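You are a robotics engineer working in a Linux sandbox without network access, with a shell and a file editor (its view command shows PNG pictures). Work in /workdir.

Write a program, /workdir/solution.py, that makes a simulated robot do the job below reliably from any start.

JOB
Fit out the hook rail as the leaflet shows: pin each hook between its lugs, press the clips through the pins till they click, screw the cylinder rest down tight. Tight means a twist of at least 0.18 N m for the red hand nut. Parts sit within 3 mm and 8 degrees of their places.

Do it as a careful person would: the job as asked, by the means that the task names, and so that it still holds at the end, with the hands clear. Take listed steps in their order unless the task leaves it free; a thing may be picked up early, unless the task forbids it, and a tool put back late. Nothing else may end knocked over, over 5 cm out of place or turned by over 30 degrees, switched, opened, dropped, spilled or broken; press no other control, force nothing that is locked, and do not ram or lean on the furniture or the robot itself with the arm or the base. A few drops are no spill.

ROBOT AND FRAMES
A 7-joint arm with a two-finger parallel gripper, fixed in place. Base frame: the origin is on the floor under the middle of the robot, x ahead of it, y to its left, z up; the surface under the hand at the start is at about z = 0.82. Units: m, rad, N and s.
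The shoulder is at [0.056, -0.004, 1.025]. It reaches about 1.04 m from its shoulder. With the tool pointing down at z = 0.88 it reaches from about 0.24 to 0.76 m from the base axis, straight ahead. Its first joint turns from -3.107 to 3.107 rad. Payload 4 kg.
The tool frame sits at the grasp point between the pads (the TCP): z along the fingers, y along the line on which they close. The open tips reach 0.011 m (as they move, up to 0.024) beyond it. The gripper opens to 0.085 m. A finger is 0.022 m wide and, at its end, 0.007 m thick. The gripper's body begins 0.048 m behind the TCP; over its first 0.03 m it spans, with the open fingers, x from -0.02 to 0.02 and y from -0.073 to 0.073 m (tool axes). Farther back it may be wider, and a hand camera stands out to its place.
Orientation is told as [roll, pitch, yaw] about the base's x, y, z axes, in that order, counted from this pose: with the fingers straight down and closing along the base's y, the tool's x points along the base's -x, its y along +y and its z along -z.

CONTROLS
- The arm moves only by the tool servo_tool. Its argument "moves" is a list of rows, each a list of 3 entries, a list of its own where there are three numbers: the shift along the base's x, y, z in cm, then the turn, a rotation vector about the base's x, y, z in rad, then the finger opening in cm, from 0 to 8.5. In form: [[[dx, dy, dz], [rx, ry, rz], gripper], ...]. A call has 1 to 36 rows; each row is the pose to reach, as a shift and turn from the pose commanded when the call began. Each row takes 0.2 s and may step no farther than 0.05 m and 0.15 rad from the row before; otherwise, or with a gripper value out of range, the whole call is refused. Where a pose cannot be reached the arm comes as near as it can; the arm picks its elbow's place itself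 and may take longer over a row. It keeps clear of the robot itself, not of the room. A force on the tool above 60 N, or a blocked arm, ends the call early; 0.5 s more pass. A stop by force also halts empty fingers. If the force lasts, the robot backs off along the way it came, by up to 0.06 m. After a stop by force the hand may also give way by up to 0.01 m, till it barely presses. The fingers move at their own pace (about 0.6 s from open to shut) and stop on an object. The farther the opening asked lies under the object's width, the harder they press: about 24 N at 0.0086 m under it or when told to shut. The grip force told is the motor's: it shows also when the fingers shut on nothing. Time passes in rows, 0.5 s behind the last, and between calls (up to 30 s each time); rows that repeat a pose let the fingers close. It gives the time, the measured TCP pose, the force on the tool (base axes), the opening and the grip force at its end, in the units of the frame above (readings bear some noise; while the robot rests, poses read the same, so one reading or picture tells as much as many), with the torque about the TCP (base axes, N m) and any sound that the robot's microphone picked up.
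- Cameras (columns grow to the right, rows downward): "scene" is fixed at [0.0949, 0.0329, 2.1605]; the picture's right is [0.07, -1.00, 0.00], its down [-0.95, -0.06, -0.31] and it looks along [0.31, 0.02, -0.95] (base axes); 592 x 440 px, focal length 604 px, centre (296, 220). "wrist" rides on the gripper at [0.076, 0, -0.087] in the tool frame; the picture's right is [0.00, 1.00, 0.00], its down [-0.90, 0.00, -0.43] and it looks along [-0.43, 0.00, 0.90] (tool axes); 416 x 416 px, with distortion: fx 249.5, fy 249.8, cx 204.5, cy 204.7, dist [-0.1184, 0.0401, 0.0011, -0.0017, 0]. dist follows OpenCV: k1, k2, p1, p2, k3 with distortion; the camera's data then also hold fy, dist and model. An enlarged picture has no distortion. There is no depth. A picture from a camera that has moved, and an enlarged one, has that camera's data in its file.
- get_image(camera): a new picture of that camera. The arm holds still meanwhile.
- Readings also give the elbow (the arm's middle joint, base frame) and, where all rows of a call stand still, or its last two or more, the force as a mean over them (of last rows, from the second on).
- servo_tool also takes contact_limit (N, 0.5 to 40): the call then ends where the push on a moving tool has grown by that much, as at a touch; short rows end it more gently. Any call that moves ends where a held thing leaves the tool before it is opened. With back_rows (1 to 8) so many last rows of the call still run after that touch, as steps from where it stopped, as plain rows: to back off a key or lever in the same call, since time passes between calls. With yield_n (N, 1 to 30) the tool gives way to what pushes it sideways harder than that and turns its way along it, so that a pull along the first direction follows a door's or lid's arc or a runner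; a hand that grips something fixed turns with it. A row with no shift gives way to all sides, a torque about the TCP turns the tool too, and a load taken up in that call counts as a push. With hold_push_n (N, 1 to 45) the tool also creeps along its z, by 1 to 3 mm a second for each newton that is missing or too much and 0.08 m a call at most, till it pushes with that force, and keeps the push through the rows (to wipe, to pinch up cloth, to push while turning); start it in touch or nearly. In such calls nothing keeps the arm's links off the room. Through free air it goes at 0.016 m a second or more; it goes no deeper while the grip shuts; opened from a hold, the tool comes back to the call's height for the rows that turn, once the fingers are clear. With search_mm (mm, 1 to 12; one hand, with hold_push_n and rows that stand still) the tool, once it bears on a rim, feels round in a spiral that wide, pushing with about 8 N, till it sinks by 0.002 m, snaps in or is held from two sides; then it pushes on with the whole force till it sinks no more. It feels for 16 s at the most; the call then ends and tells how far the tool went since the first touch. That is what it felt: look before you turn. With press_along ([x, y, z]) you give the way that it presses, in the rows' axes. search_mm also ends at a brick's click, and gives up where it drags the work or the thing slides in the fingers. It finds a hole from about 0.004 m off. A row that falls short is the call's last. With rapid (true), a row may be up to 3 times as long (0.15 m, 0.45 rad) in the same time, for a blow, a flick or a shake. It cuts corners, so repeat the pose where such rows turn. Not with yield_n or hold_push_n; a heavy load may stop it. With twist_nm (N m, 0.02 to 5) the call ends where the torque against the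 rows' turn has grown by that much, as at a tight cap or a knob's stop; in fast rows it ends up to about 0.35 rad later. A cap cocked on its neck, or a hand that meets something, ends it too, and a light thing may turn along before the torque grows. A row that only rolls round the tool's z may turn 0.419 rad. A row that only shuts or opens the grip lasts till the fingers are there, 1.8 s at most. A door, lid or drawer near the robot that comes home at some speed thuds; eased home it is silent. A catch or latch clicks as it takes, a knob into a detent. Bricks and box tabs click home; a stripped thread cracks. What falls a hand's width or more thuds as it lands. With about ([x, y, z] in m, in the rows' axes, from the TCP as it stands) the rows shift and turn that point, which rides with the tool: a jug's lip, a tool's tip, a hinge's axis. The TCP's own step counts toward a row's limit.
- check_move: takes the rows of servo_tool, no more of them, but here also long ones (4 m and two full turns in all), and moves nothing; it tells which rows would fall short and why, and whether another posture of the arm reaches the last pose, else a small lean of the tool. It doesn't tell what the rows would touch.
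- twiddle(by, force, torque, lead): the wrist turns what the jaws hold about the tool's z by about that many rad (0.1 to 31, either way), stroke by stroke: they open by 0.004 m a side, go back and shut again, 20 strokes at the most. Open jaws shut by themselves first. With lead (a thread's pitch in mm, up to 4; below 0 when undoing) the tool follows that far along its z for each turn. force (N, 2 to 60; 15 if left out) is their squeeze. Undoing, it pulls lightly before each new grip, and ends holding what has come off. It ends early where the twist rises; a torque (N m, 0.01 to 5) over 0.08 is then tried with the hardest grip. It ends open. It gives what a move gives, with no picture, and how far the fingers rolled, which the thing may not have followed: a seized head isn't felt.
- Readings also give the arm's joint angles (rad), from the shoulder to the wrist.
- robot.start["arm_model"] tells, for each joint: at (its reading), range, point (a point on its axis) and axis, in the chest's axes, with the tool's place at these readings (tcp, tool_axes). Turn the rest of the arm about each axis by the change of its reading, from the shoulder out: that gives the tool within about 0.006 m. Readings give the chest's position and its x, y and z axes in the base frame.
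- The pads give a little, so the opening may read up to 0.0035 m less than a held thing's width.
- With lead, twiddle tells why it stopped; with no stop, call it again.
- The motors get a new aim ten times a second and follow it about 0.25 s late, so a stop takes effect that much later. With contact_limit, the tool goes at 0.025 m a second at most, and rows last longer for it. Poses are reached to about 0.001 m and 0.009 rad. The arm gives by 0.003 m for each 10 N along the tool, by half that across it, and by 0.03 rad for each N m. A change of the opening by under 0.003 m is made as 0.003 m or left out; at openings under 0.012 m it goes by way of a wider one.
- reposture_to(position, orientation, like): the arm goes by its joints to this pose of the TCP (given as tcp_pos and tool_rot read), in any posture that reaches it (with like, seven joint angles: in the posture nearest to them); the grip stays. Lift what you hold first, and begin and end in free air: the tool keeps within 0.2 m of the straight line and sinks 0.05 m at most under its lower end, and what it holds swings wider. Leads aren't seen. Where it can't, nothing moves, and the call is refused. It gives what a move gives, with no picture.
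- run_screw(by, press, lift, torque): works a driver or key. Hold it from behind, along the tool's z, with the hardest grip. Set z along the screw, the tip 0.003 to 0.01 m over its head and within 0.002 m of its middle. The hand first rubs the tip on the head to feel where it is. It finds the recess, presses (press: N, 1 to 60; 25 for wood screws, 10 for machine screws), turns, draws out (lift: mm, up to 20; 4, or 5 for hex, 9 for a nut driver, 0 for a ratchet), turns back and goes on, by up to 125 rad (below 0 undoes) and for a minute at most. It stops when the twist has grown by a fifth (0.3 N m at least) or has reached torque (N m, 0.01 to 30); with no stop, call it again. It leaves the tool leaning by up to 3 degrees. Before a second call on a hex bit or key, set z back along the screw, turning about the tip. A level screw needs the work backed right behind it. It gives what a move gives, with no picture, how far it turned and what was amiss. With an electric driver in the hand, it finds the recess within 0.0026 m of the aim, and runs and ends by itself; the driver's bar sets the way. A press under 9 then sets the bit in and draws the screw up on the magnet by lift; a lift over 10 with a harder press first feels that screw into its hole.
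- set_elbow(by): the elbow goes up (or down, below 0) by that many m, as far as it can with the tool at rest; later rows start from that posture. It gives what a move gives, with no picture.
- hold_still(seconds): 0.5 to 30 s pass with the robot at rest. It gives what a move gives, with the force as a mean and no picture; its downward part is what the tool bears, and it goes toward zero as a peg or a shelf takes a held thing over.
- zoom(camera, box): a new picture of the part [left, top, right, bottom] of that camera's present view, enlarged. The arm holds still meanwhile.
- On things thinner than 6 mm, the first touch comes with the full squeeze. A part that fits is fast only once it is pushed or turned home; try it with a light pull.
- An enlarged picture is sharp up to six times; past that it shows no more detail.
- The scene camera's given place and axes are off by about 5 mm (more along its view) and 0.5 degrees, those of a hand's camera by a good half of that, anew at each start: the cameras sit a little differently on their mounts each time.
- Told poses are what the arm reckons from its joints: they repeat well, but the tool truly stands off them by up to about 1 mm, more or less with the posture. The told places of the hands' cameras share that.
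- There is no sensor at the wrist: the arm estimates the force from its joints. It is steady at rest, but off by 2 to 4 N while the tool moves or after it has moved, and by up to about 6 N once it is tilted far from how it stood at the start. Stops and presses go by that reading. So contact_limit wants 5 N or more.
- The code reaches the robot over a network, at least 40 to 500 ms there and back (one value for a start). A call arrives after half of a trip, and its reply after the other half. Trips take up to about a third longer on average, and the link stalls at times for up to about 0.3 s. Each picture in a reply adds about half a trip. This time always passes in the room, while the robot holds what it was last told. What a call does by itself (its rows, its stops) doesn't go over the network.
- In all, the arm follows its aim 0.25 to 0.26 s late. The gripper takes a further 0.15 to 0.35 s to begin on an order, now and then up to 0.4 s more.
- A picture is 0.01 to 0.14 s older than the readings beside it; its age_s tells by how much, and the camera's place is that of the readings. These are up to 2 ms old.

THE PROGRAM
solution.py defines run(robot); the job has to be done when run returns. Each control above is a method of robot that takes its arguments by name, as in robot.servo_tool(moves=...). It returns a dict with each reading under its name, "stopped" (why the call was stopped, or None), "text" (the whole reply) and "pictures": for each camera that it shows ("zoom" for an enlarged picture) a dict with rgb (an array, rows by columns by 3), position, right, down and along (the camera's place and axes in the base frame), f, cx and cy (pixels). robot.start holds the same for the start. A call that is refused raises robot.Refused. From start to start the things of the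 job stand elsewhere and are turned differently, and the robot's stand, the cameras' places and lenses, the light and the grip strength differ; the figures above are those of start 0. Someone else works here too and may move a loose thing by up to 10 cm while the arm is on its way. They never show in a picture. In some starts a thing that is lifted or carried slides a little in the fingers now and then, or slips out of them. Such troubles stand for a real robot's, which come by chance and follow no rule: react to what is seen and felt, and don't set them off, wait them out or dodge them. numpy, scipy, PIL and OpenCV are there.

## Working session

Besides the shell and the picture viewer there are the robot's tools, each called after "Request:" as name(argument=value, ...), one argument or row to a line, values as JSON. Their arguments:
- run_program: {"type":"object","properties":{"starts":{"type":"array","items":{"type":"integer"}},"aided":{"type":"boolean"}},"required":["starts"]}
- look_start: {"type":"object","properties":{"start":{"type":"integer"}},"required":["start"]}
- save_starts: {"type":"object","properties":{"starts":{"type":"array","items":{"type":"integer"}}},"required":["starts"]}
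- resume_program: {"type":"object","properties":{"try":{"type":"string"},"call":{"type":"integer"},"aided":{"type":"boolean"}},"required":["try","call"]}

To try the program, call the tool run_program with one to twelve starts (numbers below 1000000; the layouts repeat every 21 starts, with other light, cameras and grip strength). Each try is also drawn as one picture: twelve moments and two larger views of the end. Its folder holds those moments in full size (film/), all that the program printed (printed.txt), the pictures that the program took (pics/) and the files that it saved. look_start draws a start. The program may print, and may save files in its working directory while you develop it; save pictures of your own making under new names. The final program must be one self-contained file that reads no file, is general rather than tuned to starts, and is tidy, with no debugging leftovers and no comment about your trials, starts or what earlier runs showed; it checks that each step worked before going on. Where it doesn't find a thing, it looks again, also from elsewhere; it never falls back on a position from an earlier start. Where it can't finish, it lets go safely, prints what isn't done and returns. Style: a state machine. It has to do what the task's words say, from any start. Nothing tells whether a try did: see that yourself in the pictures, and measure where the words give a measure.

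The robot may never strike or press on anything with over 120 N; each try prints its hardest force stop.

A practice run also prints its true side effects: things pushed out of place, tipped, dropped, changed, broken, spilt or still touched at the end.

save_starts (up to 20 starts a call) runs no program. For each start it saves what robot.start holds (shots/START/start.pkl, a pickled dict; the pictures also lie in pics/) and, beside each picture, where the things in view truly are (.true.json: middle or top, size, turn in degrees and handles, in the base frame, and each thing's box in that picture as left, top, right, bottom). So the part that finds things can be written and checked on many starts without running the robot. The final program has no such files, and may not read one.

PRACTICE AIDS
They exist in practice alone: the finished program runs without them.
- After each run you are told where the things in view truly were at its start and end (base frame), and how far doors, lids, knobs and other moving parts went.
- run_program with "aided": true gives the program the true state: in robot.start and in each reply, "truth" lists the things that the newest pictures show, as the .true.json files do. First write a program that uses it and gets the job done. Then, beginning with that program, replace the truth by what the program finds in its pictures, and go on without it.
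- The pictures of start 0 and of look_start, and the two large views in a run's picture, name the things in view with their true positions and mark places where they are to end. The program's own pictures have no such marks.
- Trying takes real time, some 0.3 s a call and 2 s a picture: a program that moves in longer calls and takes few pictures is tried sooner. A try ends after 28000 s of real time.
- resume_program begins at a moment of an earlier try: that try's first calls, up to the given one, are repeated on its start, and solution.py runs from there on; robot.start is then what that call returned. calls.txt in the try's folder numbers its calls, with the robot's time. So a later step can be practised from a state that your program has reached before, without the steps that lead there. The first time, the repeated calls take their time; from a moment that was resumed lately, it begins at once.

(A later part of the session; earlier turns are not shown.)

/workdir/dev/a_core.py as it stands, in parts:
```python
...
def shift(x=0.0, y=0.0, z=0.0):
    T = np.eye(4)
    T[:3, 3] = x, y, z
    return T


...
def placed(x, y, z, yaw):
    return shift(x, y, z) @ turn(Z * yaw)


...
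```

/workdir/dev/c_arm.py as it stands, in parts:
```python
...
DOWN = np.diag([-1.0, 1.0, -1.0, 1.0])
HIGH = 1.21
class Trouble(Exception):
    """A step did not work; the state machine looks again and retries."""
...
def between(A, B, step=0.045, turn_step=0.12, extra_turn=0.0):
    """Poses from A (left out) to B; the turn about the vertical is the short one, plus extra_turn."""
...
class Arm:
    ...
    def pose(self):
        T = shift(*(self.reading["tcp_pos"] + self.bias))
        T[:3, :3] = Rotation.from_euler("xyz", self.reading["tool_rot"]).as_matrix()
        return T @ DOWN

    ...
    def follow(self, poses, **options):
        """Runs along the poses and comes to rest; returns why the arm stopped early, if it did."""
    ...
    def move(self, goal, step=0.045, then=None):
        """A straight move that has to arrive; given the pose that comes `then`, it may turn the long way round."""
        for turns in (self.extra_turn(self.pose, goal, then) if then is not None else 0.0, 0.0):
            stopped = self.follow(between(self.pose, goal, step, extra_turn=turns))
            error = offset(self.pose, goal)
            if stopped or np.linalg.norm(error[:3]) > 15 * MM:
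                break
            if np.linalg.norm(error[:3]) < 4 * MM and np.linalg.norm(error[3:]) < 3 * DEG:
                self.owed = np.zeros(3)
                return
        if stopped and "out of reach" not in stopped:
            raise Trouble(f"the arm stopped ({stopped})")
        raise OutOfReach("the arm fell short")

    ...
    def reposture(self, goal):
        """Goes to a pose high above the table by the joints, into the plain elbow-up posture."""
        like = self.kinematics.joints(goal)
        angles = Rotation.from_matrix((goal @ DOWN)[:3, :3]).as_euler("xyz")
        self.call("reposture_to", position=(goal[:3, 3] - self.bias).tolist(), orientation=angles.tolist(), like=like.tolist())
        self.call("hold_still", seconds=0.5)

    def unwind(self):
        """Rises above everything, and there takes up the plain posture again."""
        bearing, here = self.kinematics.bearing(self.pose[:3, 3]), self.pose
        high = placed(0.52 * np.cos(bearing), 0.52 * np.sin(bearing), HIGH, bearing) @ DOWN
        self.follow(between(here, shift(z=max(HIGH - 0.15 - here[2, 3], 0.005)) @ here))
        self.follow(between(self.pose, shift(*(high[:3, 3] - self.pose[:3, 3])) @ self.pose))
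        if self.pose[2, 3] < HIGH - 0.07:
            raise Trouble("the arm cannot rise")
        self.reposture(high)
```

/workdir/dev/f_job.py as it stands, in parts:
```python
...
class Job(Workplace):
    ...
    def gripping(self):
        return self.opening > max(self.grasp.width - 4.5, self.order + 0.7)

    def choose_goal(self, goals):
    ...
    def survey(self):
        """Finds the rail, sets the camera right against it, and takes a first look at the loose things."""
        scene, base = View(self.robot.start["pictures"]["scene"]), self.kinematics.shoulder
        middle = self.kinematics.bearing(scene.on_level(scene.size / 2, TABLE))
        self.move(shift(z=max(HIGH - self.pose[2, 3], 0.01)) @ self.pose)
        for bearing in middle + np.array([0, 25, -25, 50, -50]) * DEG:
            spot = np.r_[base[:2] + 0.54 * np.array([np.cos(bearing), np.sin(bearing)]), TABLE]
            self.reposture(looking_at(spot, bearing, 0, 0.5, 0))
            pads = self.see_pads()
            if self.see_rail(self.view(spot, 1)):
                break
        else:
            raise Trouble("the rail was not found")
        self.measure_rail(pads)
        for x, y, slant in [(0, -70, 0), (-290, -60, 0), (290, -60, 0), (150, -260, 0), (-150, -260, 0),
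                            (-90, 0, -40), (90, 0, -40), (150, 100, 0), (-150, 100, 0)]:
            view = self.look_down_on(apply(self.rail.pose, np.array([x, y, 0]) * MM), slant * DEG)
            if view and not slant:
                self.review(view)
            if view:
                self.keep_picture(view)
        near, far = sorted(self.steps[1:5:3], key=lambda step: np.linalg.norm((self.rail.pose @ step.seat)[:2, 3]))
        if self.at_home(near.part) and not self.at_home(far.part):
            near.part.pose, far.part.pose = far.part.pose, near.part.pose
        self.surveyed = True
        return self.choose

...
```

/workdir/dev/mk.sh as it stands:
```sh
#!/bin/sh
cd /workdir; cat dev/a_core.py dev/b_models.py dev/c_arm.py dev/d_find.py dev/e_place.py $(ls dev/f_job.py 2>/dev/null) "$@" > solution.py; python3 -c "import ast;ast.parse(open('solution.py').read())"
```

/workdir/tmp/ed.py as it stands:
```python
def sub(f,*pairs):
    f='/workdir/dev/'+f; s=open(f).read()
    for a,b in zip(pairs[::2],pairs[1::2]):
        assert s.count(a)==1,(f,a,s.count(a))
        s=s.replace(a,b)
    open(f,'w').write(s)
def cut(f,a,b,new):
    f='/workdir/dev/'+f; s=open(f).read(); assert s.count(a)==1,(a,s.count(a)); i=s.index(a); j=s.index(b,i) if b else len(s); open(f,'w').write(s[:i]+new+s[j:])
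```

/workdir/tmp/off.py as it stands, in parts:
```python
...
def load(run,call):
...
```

```bash
cd /workdir; cat dev/b_models.py; sed -n 255,276p dev/f_job.py; cat tmp/off.py tmp/t3.py tmp/ed.py tmp/lg.sh; ls; ls tries 2>/dev/null | tail
```

```text
# ---------------------------------------------------------------- the kit and the hand (mm)
# Rail: origin on the table under the stud, x to the right, y to the back. Hooks: origin in the eye, x along
# its hole, open toward -y. Pin: origin under the head, x toward the tip, the flat toward -z. Clip: origin at
# the straight leg's end, the wavy leg toward +y. Rest and nut: origin at the foot of the hole.

TABLE = 0.82
RAIL_TOP, PIN_LEVEL, STUD_TOP = 66.0, 79.0, 82.9
LUG_CENTRE, LUG_GAP, LUG_OUTER = 104.9, 6.95, 11.05
PIN_LENGTH, HEAD_LENGTH, HEAD_RADIUS, HEAD_FLAT, SHANK_RADIUS, CROSS_HOLE = 42.75, 9.8, 11.0, 6.95, 5.0, 30.75
REST_THICKNESS, NUT_HEIGHT = 3.9, 20.0


class Shape:
    """A model to find in pictures, and boxes (x0, x1, y0, y1, z0, z1, optionally a pose) to keep clear of."""

    def __init__(self, faces, boxes):
        self.model = Model(faces)
        limits = np.array([b[:6] for b in boxes], float).reshape(-1, 3, 2) * MM
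        self.halves = np.abs(limits[..., 1] - limits[..., 0]) / 2
        self.boxes = np.array([(b[6] if len(b) > 6 else np.eye(4)) @ shift(*c) for b, c in zip(boxes, limits.mean(2))])


def both_sides(boxes):
    return [*boxes, *((-b[1], -b[0], *b[2:]) for b in boxes)]


def rail_shape():
    top, c, gap, outer = RAIL_TOP, LUG_CENTRE, LUG_GAP, LUG_OUTER
    plate = [(-14.45, top), (16.55, top), (16.55, 91), (-6.1, 91), (-11.45, 88.6), (-14.45, 83.1)]
    hole = [arc(0, PIN_LEVEL, 5.55)]
    blocks = [(c - gap, c + gap, 13.55, 16.55, top, 90.99), (15.85, 19.55, -13.75, 13.75, top, 69.05),
              (135.9, 167.6, -49.7, 49.7, 0, 11.5), (135.8, 165.2, 16.2, 28.75, 11.5, 57.5),
              (135.8, 165.2, -28.75, -16.2, 11.5, 57.5)]
    half = prism(plate, 0, c - outer, c - gap, hole) + prism(plate, 0, c + gap, c + outer, hole)
    half += prism([(top, c + outer), (71.45, c + outer), (71.45, 124), (top, 131)], 1, -11, 11)
    half += [f for b in blocks for f in box(*b)]
    shelf = (-19.9, 19.9, -35.7, -16.35, 62.9, 65.65)
    tube = (arc(13.75, 63.05, 2.95, 0, 90, 4) + arc(-13.75, 63.05, 2.95, 90, 180, 4)
            + arc(-13.75, 37.05, 2.95, 180, 270, 4) + arc(13.75, 37.05, 2.95, 270, 360, 4))
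    faces = (half + moved(half, mirror=True) + prism(tube, 0, -168.9, 168.9) + box(*shelf)
             + lathe([(top, 4.03), (STUD_TOP - 1.4, 4.03), (STUD_TOP, 2.9)], 2))
    blocks += [(c - outer, c - gap, -14.5, 16.6, top, 91), (c + gap, c + outer, -14.5, 16.6, top, 91),
               (c + outer, 124, -11, 11, top, 71.5), (124, 128, -11, 11, top, 70),
               (136, 167, -17, 17, 0, 35), (147, 156, -44, 44, 11, 15)]
    return Shape(faces, both_sides(blocks) + [shelf, (-170, 170, -16.7, 16.7, 34, top), (-4, 4, -4, 4, top, STUD_TOP)])


def hook_shape(stem, strap, boxes):
    eye = [(stem + 4, 13), (9, 13), (13, 9), (13, -13), (-13, -13), (-13, 9), (-9, 13), (stem, 13)]
    return Shape(prism(eye + strap, 0, -6, 6, [arc(0, 0, 5.5)]), [(-6, 6, *b) for b in [(-13, 13, -13, 13), *boxes]])


def pin_shape():
    cut = np.degrees(np.arcsin(HEAD_FLAT / HEAD_RADIUS))
    faces = prism(arc(0, 0, HEAD_RADIUS, -cut, 180 + cut, 22), 0, -HEAD_LENGTH, 0)
    faces += lathe([(0, SHANK_RADIUS), (39, SHANK_RADIUS), (PIN_LENGTH, 3.1)], 0)
    ring = np.array(arc(CROSS_HOLE, 0, 2.25, n=12))
    mouth = np.c_[ring, np.sqrt(SHANK_RADIUS ** 2 - ring[:, 1] ** 2) + 0.05]
    faces += skin([mouth - (0, 0, 0.02), mouth]) + skin([mouth * (1, 1, -1), (mouth - (0, 0, 0.02)) * (1, 1, -1)])
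    return Shape(faces, [(-HEAD_LENGTH, 0, -10.5, 10.5, -HEAD_FLAT, 10), (0, PIN_LENGTH, -4.5, 4.5, -4.5, 4.5)])


CLIP_PATH = [(0, 0.4), (0, 37.8), *arc(9.45, 37.8, 9.45, 165, -45, 11), (10.6, 26.3), (3.4, 20.2), (6.0, 14.6), (6.4, 10.9),
             (4.8, 6.8), (7.8, 0.4)]


def rest_shape():
    plate = [(-15, -32.4), (15, -32.4), (15, 11), (11, 15), (-11, 15), (-15, 11)]
    band = arc(0, -182.4, 150, 66.3, 113.7, 17) + arc(0, -182.4, 147, 113.7, 66.3, 17)
    pieces = [(-12.6, 12.6, 146.6, 150, 0, 16, mm(y=-182.4) @ turn(Z * a * DEG)) for a in (-19, -9.5, 0, 9.5, 19)]
    return Shape(prism(plate, 2, 0, REST_THICKNESS, [arc(0, 0, 4.2)]) + prism(band, 2, 0, 15.9),
                 [(-15, 15, -32.4, 15, 0, REST_THICKNESS), *pieces])


def nut_shape():
    t = np.arange(48) * np.pi / 24
    lobes = 14.15 + np.cos(6 * t)
    rings = [np.c_[(lobes - d) * np.cos(t), (lobes - d) * np.sin(t), np.full(48, z)]
             for d, z in [(1.7, 8.2), (0.5, 8.7), (0, 9.9), (0, 18.3), (0.5, 19.5), (1.7, NUT_HEIGHT)]]
    faces = skin(rings) + lathe([(0, 8.3), (8.2, 8.3)], 2)
    faces += prism(arc(0, 0, 5.4), 2, NUT_HEIGHT, NUT_HEIGHT + 0.05, [arc(0, 0, 4.25)])
    return Shape(faces, [(-8, 8, -8, 8, 0, 8), *((-8, 8, -13.3, 13.3, 8, NUT_HEIGHT, turn(Z * a * DEG)) for a in (0, 60, 120))])


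POCKETS = (33.0, -33.0)
CRADLES, SLOTS = (-55.0, 0.0), (-25.0, 31.0)


def pocket(x, y, outer, inner, low, high):
    """Faces and boxes of four walls round a point, given by their outer and inner half sizes."""
    (a, b), (c, d) = outer, inner
    faces = moved(prism(rectangle(-a, a, -b, b), 2, low, high, [rectangle(-c, c, -d, d)]), x, y)
    walls = [(c, a, -b, b), (-a, -c, -b, b), (-a, a, d, b), (-a, a, -b, -d)]
    return faces, [(*wall, low, high, mm(x, y)) for wall in walls]


def hook_block_shape():
    base = (-64.85, 64.85, -31.9, 31.9, 0, 7)
    faces, boxes = box(*base), [base]
    for x in POCKETS:
        sides, walls = pocket(x, 0, (14.8, 20), (7.3, 14.3), 7, 17.1)
        faces, boxes = faces + sides, boxes + walls
    return Shape(faces, boxes)


def pin_block_shape():
    base = (-84.9, 84.9, -54.9, 54.9, 0, 7.3)
    faces, boxes = box(*base), [base]
    fork = [(7.3, -11.9), (23.7, -11.9), (23.7, -5.7), (17.7, -5.7), (17.7, 5.7), (23.7, 5.7), (23.7, 11.9), (7.3, 11.9)]
    for x in CRADLES:
        boxes += [(x - 11.7, x + 11.7, -30.2, -21.2, 7.3, 16)]
        faces += box(*boxes[-1])
        for y in (-12.2, 13.8):
            faces += moved(prism(fork, 1, y - 2.9, y + 2.9), x)
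            boxes += [(x - 11.9, x + 11.9, y - 2.9, y + 2.9, 7.3, 23.7)]
    for y in SLOTS:
        sides, walls = pocket(55, y, (10, 12), (1.9, 5.7), 7.3, 24.6)
        faces, boxes = faces + sides, boxes + walls
    return Shape(faces, boxes)


RAIL = rail_shape()
SHEET = turn(X * 60 * DEG)
LEAFLET = Shape([(apply(SHEET, loop) + (0, 0, 5), apply(SHEET, normal)) for loop, normal in box(-210, 210, 0, 297, -3, 0)],
                [(-215, 215, -2, 305, -60, 8, SHEET), (-215, 215, 20, 200, 0, 20)])
CYLINDER_HOOK = hook_shape(1, arc(-12.95, 59.9, 13.95, 0, 180, 9) + [(-26.9, 44), (-30.9, 44)]
                           + arc(-12.95, 59.9, 17.95, 180, 0, 9), [(1, 5, 13, 60), (-31, -27, 44, 60), (-31, 5, 60, 78)])
HOSE_HOOK = hook_shape(2, arc(-4, 29.85, 6, 0, 90, 4) + arc(-18, 45.9, 10.05, 270, 180, 4) + [(-28.05, 61.85), (-24, 61.85)]
                       + arc(-18, 45.9, 6, 180, 270, 4) + arc(-4, 29.85, 10, 90, 0, 4),
                       [(2, 6, 13, 36), (-26, 4, 35, 41), (-28, -24, 40, 62)])
PIN = pin_shape()
CLIP = Shape(wire(CLIP_PATH, 1.19), [(-1.2, 1.2, -1.2, 9, -0.5, 26), (-1.2, 1.2, -1.2, 19.9, 26, 48.5)])
REST, NUT = rest_shape(), nut_shape()
HOOK_BLOCK, PIN_BLOCK = hook_block_shape(), pin_block_shape()

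CAMERA = mm(76.2, 0, -86.0) @ turn(Z * 90 * DEG) @ turn(X * -25.5 * DEG)


def reach_of_tips(opening):
    """How far the finger tips reach beyond the TCP at an opening (both in mm)."""
    return np.sqrt(57.15 ** 2 - (opening / 2 - 4.9) ** 2) - 32.2


OPEN_PADS = Model([f for a, b, tip in [(42.63, 44.1, 8.1), (44.1, 49.25, 8.11)] for y in ((a, b), (-b, -a))
                   for f in box(-10.9, 10.9, *y, -25.6, tip)])


@lru_cache(maxsize=None)
def hand_shape(opening):
    """The hand in the tool frame at an opening in mm. The pads look 3.5 mm shorter than they reach."""
    w, tip = opening / 2, reach_of_tips(opening)

    def fingers(end):
        one = [(-11, 11, w, w + 6.6, tip - 37.5, end), (-8, 8, w + 6.6, w + 13.7, tip - 40.5, tip - 6.5),
               (-19.5, 19.5, min(w, 6 + w / 2), w + 15, -80, tip - 39.5), (-14, 14, w + 6, w + 35, tip - 63.5, tip - 38.5),
               (-14, 14, 20, 73, -95, tip - 61.5)]
        return one + [(*b[:2], -b[3], -b[2], *b[4:]) for b in one] + [(-20, 20, -40, 40, -78, -48)]

    behind = [(-38, 38, -42, 42, -135, -76), (38, 107, -18, 18, -127, -71), (-59, -38, -20, 20, -135, -78),
              (-42, 88, -48, 48, -200, -126), (-50, 50, -50, 50, -330, -200)]
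    return Shape([f for b in fingers(tip - 3.5) for f in box(*b)], fingers(tip) + behind)
        return Obstacles(self.around(self.part), min(level, TABLE))

    def effort(self, obstacles, T, width, end):
        """The cost of working at a tool pose, and the opening with which to come and go; None if it cannot be done.

        The hand comes or goes with open fingers along its own z, and with shut ones to the pose `end`.
        """
        back, least = T @ mm(z=-BACK_OFF), (0.8 - self.daring) * MM
        room = obstacles.clearance(hand_shape(round(width)), T)
        if room < least:
            return None
        strain = max(self.kinematics.strain(P) for P in (T, back, end, shift(z=15 * MM) @ end))
        if strain >= 1 + self.daring / 2:
            return None
        room = min([room] + [obstacles.clearance(hand_shape(round(width)), P) for P in between(T, end, 10 * MM)])
        for gap, needed in ((width + 12, 1.5 * MM), (width + 7, least)):
            free = min(room, *(obstacles.clearance(hand_shape(round(gap)), P) for P in [T, *between(T, back, 10 * MM)]))
            if free > needed:
                return strain + (slant_of(T) / (40 * DEG)) ** 2 + 0.5 * max(2.5 - free / MM, 0) + 0.3 * (gap < width + 10), gap
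        return None

    def best_goal(self, goals, hold, width, limit=np.inf):
# offline: j=load(run,call)
exec(open('/workdir/tmp/plan0.py').read())
def load(run,call):
    d0=sorted(glob.glob(f'/workdir/runs/{run}*'))[-1]; n=int(d0.split('start')[-1])
    j=job(n if os.path.exists(f'/workdir/shots/{n}') else n%21); d=pickle.loads(pickle.load(open(d0+'/snaps.pkl','rb'))[call]); j.__dict__.update(d['rest'])
    for t,(t.pose,t.last_seen,t.fitted) in zip([j.rail,j.leaflet,*j.loose],d['things']): pass
    for s,s.fast in zip(j.steps,d['fast']): pass
    j.step=j.steps[d['step']] if d['step'] is not None else None; j.held=j.part if d['held'] else None
    for k,C in (('grasp',Grasp),('goal',Goal)):
        if d[k]: o=C.__new__(C); o.__dict__.update(d[k]); setattr(j,k,o)
    if 'reading' in d: j.reading=d['reading']
    else:
        v=[v for v in pickle.load(open(d0+'/data.pkl','rb'))['views'] if v['n']<=call][-1]; T=v['tool']; j.bias=np.zeros(3)
        j.reading={'tcp_pos':T[:3,3],'tool_rot':Rotation.from_matrix((T@DOWN)[:3,:3]).as_euler('xyz'),'opening':v['opening']*MM,'joint angles':j.kinematics.joints(T)}
    if j.step and j.part.pose is not None: j.goals=j.list_goals()
    return j
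exec(open('/workdir/tmp/off.py').read())
for run,call in (('031_start8',466),('031_start8',493),('031_start8',1126),('031_start3',178),('031_start3',210),('031_start3',264),('031_start2',244),('031_start2',283)):
    j=load(run,call); p=j.part; print(run,call,len(j.ledges()))
    for k in range(5):
        t=time.time()
        if j.plan():
            g=j.best_goal(j.goals,inv(j.grasp.tool),j.grasp.width)[1]
            print('   ',j.grasp.args,'slant',round(slant_of(p.pose@j.grasp.tool)/DEG),'->',g.cost,round(slant_of(g.pose@j.grasp.tool)/DEG),fmt(g.pose)[:3],j.daring,round(time.time()-t,1),'s')
            if g.snug or g.cost==30: break
            p.pose=mm(z=-1.8)@g.pose
        else:
            try: G,m=j.plan_drag(); print(f'    drag {slant_of(G)/DEG:.0f}/{np.linalg.norm(m)*1000:.0f} '); p.pose=shift(*m)@p.pose
            except Trouble: print('    X'); break
def sub(f,*pairs):
    f='/workdir/dev/'+f; s=open(f).read()
    for a,b in zip(pairs[::2],pairs[1::2]):
        assert s.count(a)==1,(f,a,s.count(a))
        s=s.replace(a,b)
    open(f,'w').write(s)
def cut(f,a,b,new):
    f='/workdir/dev/'+f; s=open(f).read(); assert s.count(a)==1,(a,s.count(a)); i=s.index(a); j=s.index(b,i) if b else len(s); open(f,'w').write(s[:i]+new+s[j:])
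#!/bin/sh
# lg.sh RUN FROM TO [width]
d=$(ls -d /workdir/runs/$1 | tail -1); head -3000 $d/log.txt | grep -v "${V:-  fit \|== judge\|== check\|== set_down\|== carry\|== pick\|== recover}" | awk -F'[][]' -v a=$2 -v b=$3 '$2>=a && $2<=b' | sed 's/  */ /g; s/(tool axes) //; s/call servo_tool //; s/contact_limit/cl/; s/stop: None {} //; s/np.float64//g; s/ M \[[^]]*\]//' | cut -c1-${4:-130}
dev
pics
runs
shots
solution.py
start0
tmp
```

```bash
cd /workdir; cat dev/d_find.py
```

```text
# ---------------------------------------------------------------- finding things from above
# A finish tells how a thing's log colour differs from what lies round it; None stands for any difference.

WOOD, STEEL, RED, GOLD, PAPER = np.array([[11, -11, 0], [-5, 0, 5], [2.2, -2.2, 0], [3, 1, -4], [-7, 0, 7]])


def covered(view, solids):
    """The pixels that the hand and the given solids (model, pose) cover."""
    mask = np.zeros(view.rgb.shape[:2], np.uint8)
    for model, T in [*view.occluders, *solids]:
        for triangle in np.clip(view.project(apply(T, model.corners)), -2e4, 2e4).round().astype(np.int32):
            cv2.fillConvexPoly(mask, triangle, 1)
    return cv2.dilate(mask, np.ones((3, 3), np.uint8)) > 0


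def rim_pairs(model, lie, count=36):
    """Pairs of points just inside and outside the outline of a lying model, seen from above."""
    reach = np.clip(model.radius / 14, 2.5 * MM, 12 * MM)
    up = lie[2, :3]
    eye = model.centre + up * 5 + 0.01
    points, along, _ = model.edge_points(eye, model.radius / 60)
    across = unit(np.cross(along, up))
    points, across = np.vstack([points, points]), np.vstack([across, -across])
    seen = ~model.hides(eye, points + up * 0.5 * MM)

    def within(distance):
        return model.hides(eye, points + across * distance + unit(points - eye) * 0.5)

    rim = np.flatnonzero(seen & within(-0.8 * MM) & ~within(0.6 * MM) & ~within(reach))
    depth = np.where(within(-reach) & within(-reach * 1.5), reach, 1.2 * MM)
    rim = rim[np.linspace(0, len(rim) - 1, count).astype(int)]
    return apply(lie, np.array([points - across * depth[:, None], points + across * reach])[:, rim]), reach


def search(view, model, lie, finish, hidden, count=3):
    """Likely poses, best first, of a model that lies on the table as `lie` does: a list of (score, pose)."""
    pairs, reach = rim_pairs(model, lie)
    middle = apply(lie, model.centre) * (1, 1, 0)
    pairs = (pairs - middle + Z * TABLE).astype(np.float32)
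    pixel = view.pixel(view.on_level(view.size / 2, TABLE))
    step = max(reach, 1.5 * pixel)
    yaws = np.arange(0, 2 * np.pi, min(1.5 * step / model.radius, 20 * DEG))
    grid = np.mgrid[0:view.size[0]:step / pixel, 0:view.size[1]:step / pixel].reshape(2, -1).T
    grid = grid[view.ray(grid)[:, 2] < -0.5]
    spots = view.on_level(grid, TABLE + apply(lie, model.centre)[2])[:, :2]
    axes = view.pose[:3, :3].astype(np.float32)

    def rate(trials, image, points):
        c, s = np.cos(trials[:, 2:, None]), np.sin(trials[:, 2:, None])
        x = c * points[..., 0] - s * points[..., 1] + trials[:, :1, None] - np.float32(view.eye[0])
        y = s * points[..., 0] + c * points[..., 1] + trials[:, 1:2, None] - np.float32(view.eye[1])
        z = points[..., 2] - np.float32(view.eye[2])
        u, v, depth = (x * a[0] + y * a[1] + z * a[2] for a in axes.T)
        column, row = (np.clip(q / depth * view.f + float(o) + 1.5, 0, n + 1).astype(np.int32)
                       for q, o, n in zip((u, v), view.centre, view.size))
        values = image[row, column]
        return np.nan_to_num(np.clip(values[:, 0] - values[:, 1], 0, 1), nan=0.3).mean(1)

    if finish is None:
        change = view.tone - np.log(cv2.medianBlur(view.rgb, int(20 * MM / pixel) * 2 + 1).astype(np.float32) + 25)
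        likeness = np.minimum(np.hypot(change.mean(2) / 0.17, (change[..., 0] - change[..., 2]) / 0.1), 1.5)
    else:
        likeness = view.tone @ finish.astype(np.float32)
    soft, sharp = (np.pad(np.where(hidden, np.nan, cv2.GaussianBlur(likeness, (0, 0), blur)), 1, constant_values=np.nan)
                   for blur in (0.35 * step / pixel, 0.4))
    trials = np.c_[np.tile(spots, (len(yaws), 1)), np.repeat(yaws, len(spots))].astype(np.float32)
    scores = np.concatenate([rate(part, soft, pairs[:, ::3]) for part in np.array_split(trials, len(yaws))])
    trials = trials[np.argsort(-scores)[:6000]]
    trials = trials[np.argsort(-rate(trials, soft, pairs))[:300]]
    random, size = np.random.default_rng(0), np.array([step, step, step / model.radius])
    for share in (0.5, 0.4, 0.3, 0.2, 0.1):
        moves = random.normal(size=(len(trials), 16, 3)) * size * share
        moves[:, 0] = 0
        near = (trials[:, None] + moves).astype(np.float32)
        scores = rate(near.reshape(-1, 3), sharp, pairs).reshape(len(trials), -1)
        trials, scores = near[np.arange(len(near)), scores.argmax(1)], scores.max(1)
    found = []
    while len(found) < count and scores.max() > 0.45:
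        x, y, yaw = best = trials[scores.argmax()].astype(float)
        found.append((float(scores.max()), placed(x, y, TABLE, yaw) @ shift(*-middle) @ lie))
        scores[(np.linalg.norm(trials[:, :2] - best[:2], axis=1) < model.radius / 2) & (np.cos(trials[:, 2] - yaw) > 0)] = 0
    return found


# ---------------------------------------------------------------- finding a thing that has fallen anyhow

def edge_maps(tone):
    """The steps in a picture across each of eight directions."""
    maps, (v, u) = [], np.mgrid[-5:6, -5:6]
    for a in np.arange(8) * np.pi / 8:
        across, along = u * np.cos(a) + v * np.sin(a), v * np.cos(a) - u * np.sin(a)
        kernel = across * np.exp(-across ** 2 / 1.3 - along ** 2 / 9)
        maps.append(contrast(cv2.filter2D(tone, -1, 2 * kernel / (kernel * across).sum())))
    return np.array(maps)


def new_edges(view, earlier, hidden, size):
    """Where a picture has edges that an earlier one from the same place had not: (length, pixel), longest first."""
    pixels = np.stack(np.meshgrid(*(np.arange(n) for n in view.size)), -1)
    old = edge_maps(sample(earlier.tone, earlier.project(view.on_level(pixels, TABLE + 20 * MM))))
    gain = (edge_maps(view.tone) - 1.4 * np.array([cv2.dilate(m, np.ones((5, 5), np.uint8)) for m in old])).max(0)
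    fresh = np.clip(gain / 0.03 - 0.7, 0, 1) * (~hidden & view.inside(pixels, 8))
    pixel = view.pixel(view.on_level(view.size / 2, TABLE))
    blur = size / pixel / 2
    length, found = cv2.GaussianBlur(fresh, (0, 0), blur, borderType=cv2.BORDER_CONSTANT) * 2 * blur ** 2 * pixel, []
    while len(found) < 3 and length.max() > 6 * MM:
        peak = np.unravel_index(length.argmax(), length.shape)[::-1]
        found.append((length.max(), np.array(peak)))
        length[np.linalg.norm(pixels - peak, axis=2) < 3 * blur] = 0
    return found


def explain(view, solids):
    """Marks the edges in a picture that belong to known solids, so that no other thing is matched with them."""
    marks = np.zeros(view.rgb.shape[:2], np.float32)
    for model, T in solids:
        others = [solid for solid in solids if solid[1] is not T]
        fit = Fit([view], model, T, spread(0.8, 0.8, 0.8, 0.2, 0.2, 0.4), others, 30, 2)
        for pixel in Outline(view, model, fit.pose, others, 2).pixels:
            cv2.circle(marks, pixel.round().astype(int).tolist(), 2, 1.0, -1)
    view.explained = marks


def cell_of(model):
    return max(model.radius / 12, 2 * MM)


@lru_cache(maxsize=None)
def sides_of(model, count=200, each=48):
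    """Directions all round a model; for each, points on the edges seen from there, their ways, and the edges' length."""
    k = np.arange(count) + 0.5
    height, angle = 1 - 2 * k / count, k * np.pi * (3 - np.sqrt(5))
    directions, sides = np.c_[np.sqrt(1 - height ** 2)[:, None] * np.c_[np.cos(angle), np.sin(angle)], height], []
    for direction in directions:
        eye = model.centre + direction * 0.22
        points, along, rim = model.edge_points(eye, model.radius / 40)
        seen = ~model.hides(eye, points) & (np.abs(along @ direction) < 0.95)
        points, along, rim = points[seen], along[seen], rim[seen]
        flat, way = np.cross(points, direction), unit(np.cross(along, direction))
        crowd = (np.linalg.norm(flat[:, None] - flat, axis=2) < 1.5 * cell_of(model)) & (np.abs(way @ way.T) > 0.9)
        weight = (0.5 + 0.5 * rim) / np.maximum(crowd.sum(1), 2 * cell_of(model) / (model.radius / 40))
        chosen = np.searchsorted(np.cumsum(weight), (np.arange(each) + 0.5) / each * weight.sum())
        sides.append((points[chosen] - model.centre, along[chosen], weight.sum()))
    return directions, *(np.array(column) for column in zip(*sides))


def attitudes(views, model, point, count=16):
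    """Likely poses of a model near a point, however it is turned, by its edges in several pictures."""
    directions, points, ways, lengths = sides_of(model)
    ups = Rotation.from_rotvec(unit(np.cross(directions, Z)) * np.arccos(directions[:, 2:])).as_matrix()
    cell = cell_of(model)
    span = np.arange(-12, 13) * cell
    centres = point + np.stack(np.meshgrid(span, span, span), -1).reshape(-1, 3)
    centres = centres[centres[:, 2] > TABLE - cell]

    def rater(view):
        """A function that scores rotations of the model, at all the centres, in one picture."""
        maps, size = edge_maps(view.tone), cell / view.pixel(point)
        crests = maps > 0.88 * cv2.dilate(maps.max(0), np.ones((3, 3), np.uint8))
        maps = [cv2.resize(cv2.dilate(m, np.ones((max(int(1.6 * size), 1),) * 2, np.uint8)), None, fx=1 / size, fy=1 / size,
                           interpolation=cv2.INTER_AREA) for m in strength_of(maps) * crests * (1 - 0.8 * view.explained)]
        moves = ((view.project(centres) - view.project(point)) / size).round().astype(int)
        reach = np.abs(moves).max()
        maps = np.pad(np.array(maps) * 100, ((0, 0), (reach + 1,) * 2, (reach + 1,) * 2), constant_values=30).astype(np.int16)
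        windows = np.lib.stride_tricks.sliding_window_view(maps, (2 * reach + 1,) * 2, (1, 2))

        def rate(R):
            side = (unit(view.eye - point) @ R @ directions.T).argmax(1)
            places = point + points[side] @ R.transpose(0, 2, 1)
            pixels = view.project(places)
            tangent = view.project(places + ways[side] @ R.transpose(0, 2, 1) * 0.1 * MM) - pixels
            bins = np.round(np.arctan2(-tangent[..., 0], tangent[..., 1]) / np.pi * 8).astype(int) % 8
            cells = np.clip((pixels + 0.5) // size + 1, 0, np.array(windows.shape[2:0:-1]) - 1).astype(int)
            total = sum(windows[bins[:, k], cells[:, k, 1], cells[:, k, 0]] for k in range(bins.shape[1]))
            share = total / np.float32(100 * bins.shape[1]) - np.float32(0.3)
            return (share * lengths[side, None, None].astype(np.float32))[:, moves[:, 1] + reach, moves[:, 0] + reach]

        return rate

    raters, rated = [rater(view) for view in views], []
    for yaw in range(0, 360, 12):
        R = turn(Z * yaw * DEG)[:3, :3] @ ups
        scores = sum(rate(R) for rate in raters)
        depths = (R[:, 2] @ (model.points - model.centre).T).min(1)
        scores[centres[:, 2] < TABLE - 1.5 * cell - depths[:, None]] = -np.inf
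        rated += zip(scores.max(1), centres[scores.argmax(1)], Rotation.from_matrix(R).as_rotvec())
    corners, found = cKDTree(model.points), []
    for _, centre, rotation in sorted(rated, key=lambda entry: -entry[0])[:600]:
        T = shift(*centre) @ turn(rotation) @ shift(*-model.centre)
        if all(corners.query(apply(inv(S) @ T, model.points[::3]))[0].max() > model.radius / 4 for S in found):
            found.append(T)
            if len(found) == count:
                break
    return found


# ---------------------------------------------------------------- things, and keeping clear of them

def lowest(shape, T):
    return apply(T, shape.model.points)[:, 2].min()


def lying(shape, pitch=0, roll=0):
    """The pose of a shape that is turned by so many degrees and then rests on the level zero."""
    T = turn(Y * pitch * DEG) @ turn(X * roll * DEG)
    return shift(z=-lowest(shape, T)) @ T


class Thing:
    """Something on the table.

    lies are the ways it can rest on the table, and rests the groups of ways in which it may be put down to be taken
    anew, best first. homes are its places in its holder, and pose is where it is (None while that is not known).
    """

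    def __init__(self, name, shape, finish=None, lies=(np.eye(4),), rests=([np.eye(4)],), holder=None, homes=(), pose=None):
        self.name, self.shape, self.finish, self.lies, self.rests = name, shape, finish, lies, rests
        self.holder, self.homes = holder, homes
        self.pose, self.last_seen = pose, None
        self.misses = []
        self.fitted = False

    @property
    def centre(self):
        return apply(self.pose, self.shape.model.centre)

    def lose(self):
        if self.pose is not None:
            self.last_seen, self.pose = self.centre, None


class Obstacles:
    def __init__(self, things, floor=TABLE):
        self.floor = floor
        self.boxes = np.concatenate([np.zeros((0, 4, 4))] + [t.pose @ t.shape.boxes for t in things])
        self.halves = np.concatenate([np.zeros((0, 3))] + [t.shape.halves for t in things])
        self.extents = (np.abs(self.boxes[:, :3, :3]) * self.halves[:, None]).sum(2)

    def first_hit(self, eye, ray):
        """Where a ray meets the obstacles or else the floor."""
        start, way = (np.einsum("ni,nij->nj", v, self.boxes[:, :3, :3]) for v in (eye - self.boxes[:, :3, 3], ray[None]))
        ends = np.sort([(side * self.halves - start) / (way + 1e-12) for side in (-1, 1)], axis=0)
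        near, far = ends[0].max(1), ends[1].min(1)
        return eye + ray * min([(self.floor - eye[2]) / ray[2], *near[near < far]])

    def clearance(self, shape, T, floor=None, far=20 * MM):
        """How far a shape keeps from the obstacles and above a floor, up to `far`; below zero where it cuts them."""
        boxes = T @ shape.boxes
        extents = (np.abs(boxes[:, :3, :3]) * shape.halves[:, None]).sum(2)
        least = min(far, (boxes[:, 2, 3] - extents[:, 2]).min() - (self.floor if floor is None else floor))
        apart = self.boxes[:, :3, 3] - boxes[:, None, :3, 3]
        i, j = np.nonzero((np.abs(apart) < extents[:, None] + self.extents + far).all(2))
        if not len(i):
            return least
        A, B = boxes[i, :3, :3], self.boxes[j, :3, :3]
        a, b = A.transpose(0, 2, 1), B.transpose(0, 2, 1)
        axes = unit(np.concatenate([a, b, np.cross(a[:, :, None], b[:, None]).reshape(-1, 9, 3)], 1))
        gaps = (np.abs(axes @ apart[i, j, :, None]) - np.abs(axes @ A) @ shape.halves[i, :, None]
                - np.abs(axes @ B) @ self.halves[j, :, None])
        return min(least, np.where(np.linalg.norm(axes, axis=2) > 0.5, gaps[..., 0], -1).max(1).min())
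```

```bash
cd /workdir; cat runs/040_start12/printed.txt | head -20; head -12 runs/040_start12/log.txt; head -5 runs/040_start12/calls.txt | cut -c1-400; python3 - <<'E'
import pickle,glob,numpy as np
np.set_printoptions(precision=3,suppress=True)
for d in sorted(glob.glob('shots/*/start.pkl'),key=lambda s:int(s.split('/')[1])):
    s=pickle.load(open(d,'rb')); print(d.split('/')[1],np.array(s['tcp_pos']),np.array(s['tool_rot']),np.array(s['joint angles']),np.array(s['elbow']))
E
```

```text
Trouble: the arm stopped (stopped in row 1: the arm was blocked (arm near the robot's body)).
Trouble: the arm stopped (stopped in row 1: the arm was blocked (arm near the robot's body)).
Trouble: the arm stopped (stopped in row 1: the arm was blocked (arm near the robot's body)).
Trouble: the arm stopped (stopped in row 1: the arm was blocked (arm near the robot's body)).
Trouble: the arm stopped (stopped in row 1: the arm was blocked (arm near the robot's body)).
Trouble: the arm stopped (stopped in row 1: the arm was blocked (arm near the robot's body)).
Trouble: the arm stopped (stopped in row 1: the arm was blocked (arm near the robot's body)).
Trouble: the arm stopped (stopped in row 1: the arm was blocked (arm near the robot's body)).
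Trouble: the arm stopped (stopped in row 1: the arm was blocked (arm near the robot's body)).
Not done: cylinder hook, left pin, left clip, hose hook, right pin, right clip, cylinder rest, hand nut.
[0] == survey  t 0
[1]   call servo_tool {} stop: row 1: the arm was blocked (arm near the robot's body) {'stops so far': 1} F [ 0.1 -0.1 -0.1] M [ 0.   -0.02  0.01] w 85.3
[1] !! TROUBLE the arm stopped (stopped in row 1: the arm was blocked (arm near the robot's body))
[1] == recover  t 1
[1] == survey  t 1
[2]   call servo_tool {} stop: row 1: the arm was blocked (arm near the robot's body) {'stops so far': 2} F [ 0.  -0.6  0.4] M [0.19 0.08 0.05] w 85.3
[2] !! TROUBLE the arm stopped (stopped in row 1: the arm was blocked (arm near the robot's body))
[2] == recover  t 2
[2] == survey  t 2
[3]   call servo_tool {} stop: row 1: the arm was blocked (arm near the robot's body) {'stops so far': 3} F [-1.1 -0.4  1.3] M [ 0.17 -0.02  0.09] w 85.3
[3] !! TROUBLE the arm stopped (stopped in row 1: the arm was blocked (arm near the robot's body))
[3] == recover  t 3
1 1.4 s servo_tool
2 2.3 s servo_tool
3 3.2 s servo_tool
4 4.0 s servo_tool
5 4.9 s servo_tool
0 [0.459 0.027 1.116] [0. 0. 0.] [-0.712  0.419 -1.21   1.377  0.391  1.606  2.69 ] [ 0.179 -0.115  1.412]
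1 [0.119 0.357 1.184] [0. 0. 0.] [ 1.457  0.122  0.065  1.286 -0.007  1.735  1.745] [0.071 0.051 1.442]
2 [0.383 0.255 1.155] [0. 0. 0.] [ 0.623  0.237 -0.058  1.237  0.014  1.667  2.464] [0.143 0.053 1.434]
3 [ 0.358 -0.115  1.149] [0. 0. 0.] [-0.265  0.009  0.108  1.52  -0.002  1.613 -2.768] [ 0.063 -0.006  1.446]
4 [0.499 0.214 1.102] [ 0.    -0.002 -0.002] [ 0.093  0.501 -0.661  1.117  0.302  1.614  2.461] [0.259 0.012 1.396]
5 [-0.003  0.376  1.172] [0. 0. 0.] [ 1.737  0.166  0.005  1.272 -0.002  1.703  1.408] [0.054 0.07  1.44 ]
6 [0.112 0.359 1.145] [0.002 0.    0.001] [ 1.398  0.117 -0.031  1.417  0.003  1.607  1.714] [0.074 0.047 1.443]
7 [0.002 0.376 1.159] [0.002 0.    0.   ] [ 1.758  0.159  0.049  1.321 -0.007  1.66   1.429] [0.053 0.067 1.44 ]
8 [0.457 0.047 1.111] [0.002 0.    0.   ] [-0.675  0.431 -1.232  1.389  0.405  1.597  2.628] [ 0.187 -0.114  1.41 ]
9 [0.394 0.237 1.174] [ 0.     0.    -0.001] [ 0.562  0.241 -0.075  1.171  0.017  1.73   2.51 ] [0.147 0.049 1.434]
10 [ 0.345 -0.151  1.204] [0.001 0.    0.   ] [ 0.003  0.026  0.52   1.33  -0.014  1.789 -2.628] [ 0.074 -0.006  1.445]
11 [0.179 0.331 1.166] [0. 0. 0.] [ 1.239  0.093  0.019  1.375 -0.002  1.674  1.92 ] [0.078 0.035 1.444]
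12 [0.167 0.337 1.194] [0. 0. 0.] [ 1.323  0.106  0.073  1.272 -0.009  1.765  1.89 ] [0.076 0.042 1.443]
13 [0.37 0.07 1.16] [-0.004 -0.005 -0.002] [ 2.054 -0.421  1.26   1.513  0.412  1.747  2.396] [ 0.146 -0.143  1.411]
14 [-0.029  0.375  1.174] [0. 0. 0.] [ 1.56   0.192 -0.314  1.243  0.059  1.714  1.283] [0.067 0.079 1.438]
15 [ 0.314 -0.287  1.112] [0.    0.    0.002] [-0.836  0.166  0.017  1.463 -0.003  1.513 -2.286] [ 0.103 -0.055  1.44 ]
16 [0.288 0.242 1.176] [0. 0. 0.] [ 0.93   0.045  0.129  1.396 -0.007  1.7    2.339] [0.076 0.013 1.445]
17 [0.272 0.26  1.117] [ 0.    -0.002  0.   ] [ 0.862  0.052 -0.024  1.576  0.002  1.511  2.255] [0.078 0.013 1.445]
18 [-0.036  0.437  1.076] [0. 0. 0.] [ 1.595  0.346 -0.281  1.354  0.094  1.454  1.271] [0.062 0.141 1.421]
19 [0.371 0.272 1.134] [0.002 0.    0.   ] [ 0.714  0.236 -0.003  1.304  0.     1.599  2.426] [0.138 0.06  1.434]
```

```bash
cd /workdir; cp -r dev tmp/dev_bak5; cat > solution.py <<'E'
import numpy as np
def run(robot):
    def go(d,n=1):
        r=robot.servo_tool(moves=[[list(d),[0,0,0],8.5]]*n); print(d,r['stopped'],np.round(r['tcp_pos'],4),np.round(r['joint angles'],3),np.round(r['elbow'],3))
    print(robot.start['text'][:600])
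    go((0,0,0)); go((0,0,1.6),3); go((0,0,-1),3); go((1,3,0),3); go((0,0,2.6),3)
    r=robot.reposture_to(position=[0.45,0,1.22],orientation=[0,0,0]); print(r['text'][:500])
E
```

```text
(no output)
```

Request:
run_program(
  starts=[12],
  aided=true,
)

```text
start 12: the program ran to its end; ended at 12 s after 6 calls; force stops 0; side effects: none; picture: runs/041_start12/film.png
truly, at the start (base frame, m): cylinder hook middle [0.068, 0.589, 0.873], turned -28.0 degrees; clevis pin middle [0.491, 0.32, 0.845], turned 14.0 degrees; hose hook middle [0.01, 0.622, 0.865], turned -28.0 degrees; clevis pin middle [0.473, 0.251, 0.836], turned 135.0 degrees; cylinder rest middle [0.249, 0.403, 0.828], turned -165.0 degrees; hitch clip middle [0.504, 0.21, 0.852], turned -76.0 degrees; hitch clip middle [0.559, 0.224, 0.852], turned -76.0 degrees; red hand nut middle [0.367, 0.337, 0.83], turned 157.0 degrees
truly, at the end (base frame, m): cylinder hook middle [0.068, 0.589, 0.873], turned -28.0 degrees; clevis pin middle [0.491, 0.32, 0.845], turned 14.0 degrees; hose hook middle [0.01, 0.622, 0.865], turned -28.0 degrees; clevis pin middle [0.473, 0.251, 0.836], turned 135.0 degrees; cylinder rest middle [0.249, 0.403, 0.828], turned -165.0 degrees; hitch clip middle [0.504, 0.21, 0.852], turned -76.0 degrees; hitch clip middle [0.559, 0.224, 0.852], turned -76.0 degrees; red hand nut middle [0.367, 0.337, 0.83], turned 157.0 degrees
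t: 0.0
tcp_pos: [0.1667, 0.3371, 1.1943]
tool_rot: [0.0, 0.0, 0.0]
force: [0.0, 0.0, 0.0]
torque: [0.0, 0.0, 0.0]
opening: 0.0853
finger_force: 0.1
joint angles: [1.323, 0.106, 0.073, 1.272, -0.009, 1.765, 1.89]
elbow: [0.076, 0.042, 1.443]
chest position: [-0.0001, -0.0002, 1.0247]
chest axes: [[1.0, -0.0002, 0.0], [0.0002, 1.0, 0.0], [0.0, 0.0, 1.0]]
(0, 0, 0) None [0.1666 0.3371 1.1943] [ 1.323  0.106  0.073  1.272 -0.009  1.765  1.89 ] [0.076 0.042 1.443]
(0, 0, 1.6) stopped in row 1: the arm was blocked (arm near the robot's body); the commanded pose is now the measured one [0.1666 0.3372 1.1943] [ 1.323  0.106  0.073  1.272 -0.009  1.765  1.89 ] [0.076 0.042 1.443]
(0, 0, -1) None [0.1666 0.3371 1.1837] [ 1.319  0.101  0.07   1.309 -0.007  1.731  1.888] [0.076 0.04  1.443]
(1, 3, 0) None [0.1766 0.3672 1.1841] [ 1.311  0.18   0.066  1.216 -0.012  1.747  1.894] [0.085 0.072 1.439]
(0, 0, 2.6) None [0.1765 0.3667 1.2101] [ 1.306  0.194  0.063  1.114 -0.012  1.834  1.894] [0.086 0.077 1.438]
t: 11.7
tcp_pos: [0.45, -0.0003, 1.22]
tool_rot: [0.002, 0.003, -0.005]
force: [-0.5, 1.0, 1.5]
torque: [0.04, -0.07, 0.11]
opening: 0.0853
finger_force: 0.1
joint angles: [-0.703, 0.449, -1.335, 1.023, 0.473, 1.965, 2.723]
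elbow: [0.188, -0.1221, 1.4071]
chest position: [-0.0001, -0.0002, 1.0247]
chest axes: [[1.0, 0.0, 0.0], [0.0, 1.0, 0.0], [0.0, 0.0, 1.0]]
stops so far: 1
```

```bash
cd /workdir; cat tmp/plan0.py; nproc; cat > tmp/e.py <<'E'
exec(open('/workdir/tmp/ed.py').read())
cut('c_arm.py','    def unwind(self):',None,'''    def rise(self):
        """Goes up above everything, and as far out as leaves the arm room; returns the upright pose at that place."""
        bearing, here = self.kinematics.bearing(self.pose[:3, 3]), self.pose
        high = placed(0.52 * np.cos(bearing), 0.52 * np.sin(bearing), HIGH, bearing) @ DOWN
        if here[2, 3] < HIGH - 0.15:
            self.follow(between(here, shift(z=HIGH - 0.15 - here[2, 3]) @ here))
        self.follow(between(self.pose, shift(*(high[:3, 3] - self.pose[:3, 3])) @ self.pose))
        if self.pose[2, 3] < HIGH - 0.09:
            raise Trouble("the arm cannot rise")
        return high

    def unwind(self):
        """Takes up the plain posture again."""
        self.reposture(self.rise())
''')
sub('c_arm.py','''        if stopped and "out of reach" not in stopped:
''','''        if stopped and "out of reach" not in stopped and "near the robot" not in stopped:
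''')
sub('f_job.py','''        self.move(shift(z=max(HIGH - self.pose[2, 3], 0.01)) @ self.pose)
''','''        self.rise()
''','''        return self.opening > max(self.grasp.width - 4.5, self.order + 0.7)
''','''        return self.opening > max(self.grasp.width - 4.5, self.order + 0.7) and self.reading["finger_force"] > 2
''')
E
python3 tmp/e.py; grep -ho "grip [0-9.]*" runs/04*/log.txt runs/039*/log.txt | sort -k2 -n | uniq -c | head -12
```

```text
exec(open('/workdir/dev/tools.py').read())
class R: pass
def job(n):
    r=R(); r.start=pickle.load(open(f'/workdir/shots/{n}/start.pkl','rb')); return Job(r)
def P(x,y,z,a,b,c):
    T=mm(x,y,z); T[:3,:3]=Rotation.from_euler('xyz',(a,b,c),degrees=True).as_matrix(); return T
_gi=Grasp.__init__
def _g(self,*a,**k): _gi(self,*a,**k); self.args=[np.round(x,1).tolist() for x in a]+list(k.items())
Grasp.__init__=_g
2
      1 grip 0.0
      1 grip 16.0
      2 grip 16.5
      1 grip 16.6
      1 grip 19.9
      2 grip 20.1
      1 grip 20.2
      1 grip 20.3
      1 grip 20.4
      1 grip 20.5
      2 grip 20.7
      1 grip 20.8
```

```bash
cd /workdir; cat dev/tools.py; ls shots/14/pics; python3 -c "
import json,glob
for t in json.load(open(glob.glob('shots/14/pics/*scene.true.json')[0])): print(t)
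" | cut -c1-250; grep -H "mount" runs/*/log.txt | sed 's/.*start\([0-9]*\).*rail/\1/; s/missing.*//' | sort -n -u -k1,1
```

```text
import pickle,glob,json,os,sys,time,warnings
warnings.filterwarnings("ignore",message="Gimbal")
for f in ('a_core','b_models','c_arm','d_find','e_place','f_job'):
    if os.path.exists(f'/workdir/dev/{f}.py'): exec(compile(open(f'/workdir/dev/{f}.py').read(),f,'exec'))
np.set_printoptions(precision=2,suppress=True,linewidth=170)
U=spread(1,1,1,1,1,1)
def revive(d):
    v=View.__new__(View); v.explained=None; v.__dict__.update(d)
    v.tone=np.log(cv2.GaussianBlur(v.rgb.astype(np.float32),(0,0),0.9)+25)
    v.occluders=[(hand_shape(round(v.opening)).model,v.tool)] if hasattr(v,'opening') else []
    return v
def draw(view,objs,sc=1.3,label='',flip=True,gamma=0.75,gap=3.0):
    im=cv2.resize((255*(view.rgb/255.)**gamma).astype(np.uint8),None,fx=sc,fy=sc,interpolation=cv2.INTER_CUBIC)
    cols=[(0,255,0),(255,0,255),(0,255,255),(255,0,0),(0,0,255),(255,255,0)]
    for k,(m,T) in enumerate(objs):
        o=Outline(view,m,T,[x for j,x in enumerate(objs) if j!=k],gap=gap)
        for p in (o.pixels+.5)*sc-.5: cv2.circle(im,tuple(int(round(x*16)) for x in p),int(8*max(sc*.7,1)),cols[k%6],-1,cv2.LINE_AA,4)
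    if flip: im=np.ascontiguousarray(im[::-1,::-1])
    cv2.putText(im,label,(3,14),0,0.5,(0,255,0),1)
    return im
def sheet(ims,nc,name='/workdir/tmp/a.png'):
    ims=list(ims)
    while len(ims)%nc: ims.append(ims[0]*0)
    cv2.imwrite(name,np.vstack([np.hstack(ims[i:i+nc]) for i in range(0,len(ims),nc)])[...,::-1])
def fmt(T): return np.r_[T[:3,3]*1000,Rotation.from_matrix(T[:3,:3]).as_euler('xyz',degrees=True)]
000_scene.json
000_scene.png
000_scene.true.json
000_wrist.json
000_wrist.png
000_wrist.true.json
time_s
things
runs/013_start8/log.txt:[6] mount [ 1.05 -0.6  -5.63 -0.13 -0.21 -0.2 ]
1 [346.32 465.92 819.89   0.     0.02 -45.01] 
2 [380.75 431.49 819.91   0.06  -0.   -44.92] 
3 [624.24 185.63 820.33   0.01   0.07 -89.95] 
4 [674.41 -65.52 820.04   0.01  -0.09 -90.09] 
5 [382.78 501.57 819.75  -0.01   0.03 -45.02] 
6 [452.67 432.32 820.43   0.07   0.01 -44.97] 
7 [381.48 430.66 819.69   0.05   0.03 -44.92] 
8 [ 643.27 -238.71  819.62   -0.01    0.08 -134.89] 
9 [381.43 431.46 819.77   0.08   0.05 -44.97] 
10 [575.12  84.49 819.55   0.04   0.13 -89.99] 
11 [381.52 430.82 819.99   0.07   0.07 -45.01] 
13 [417.32 395.06 817.69   0.01  -0.01 -45.09] 
```

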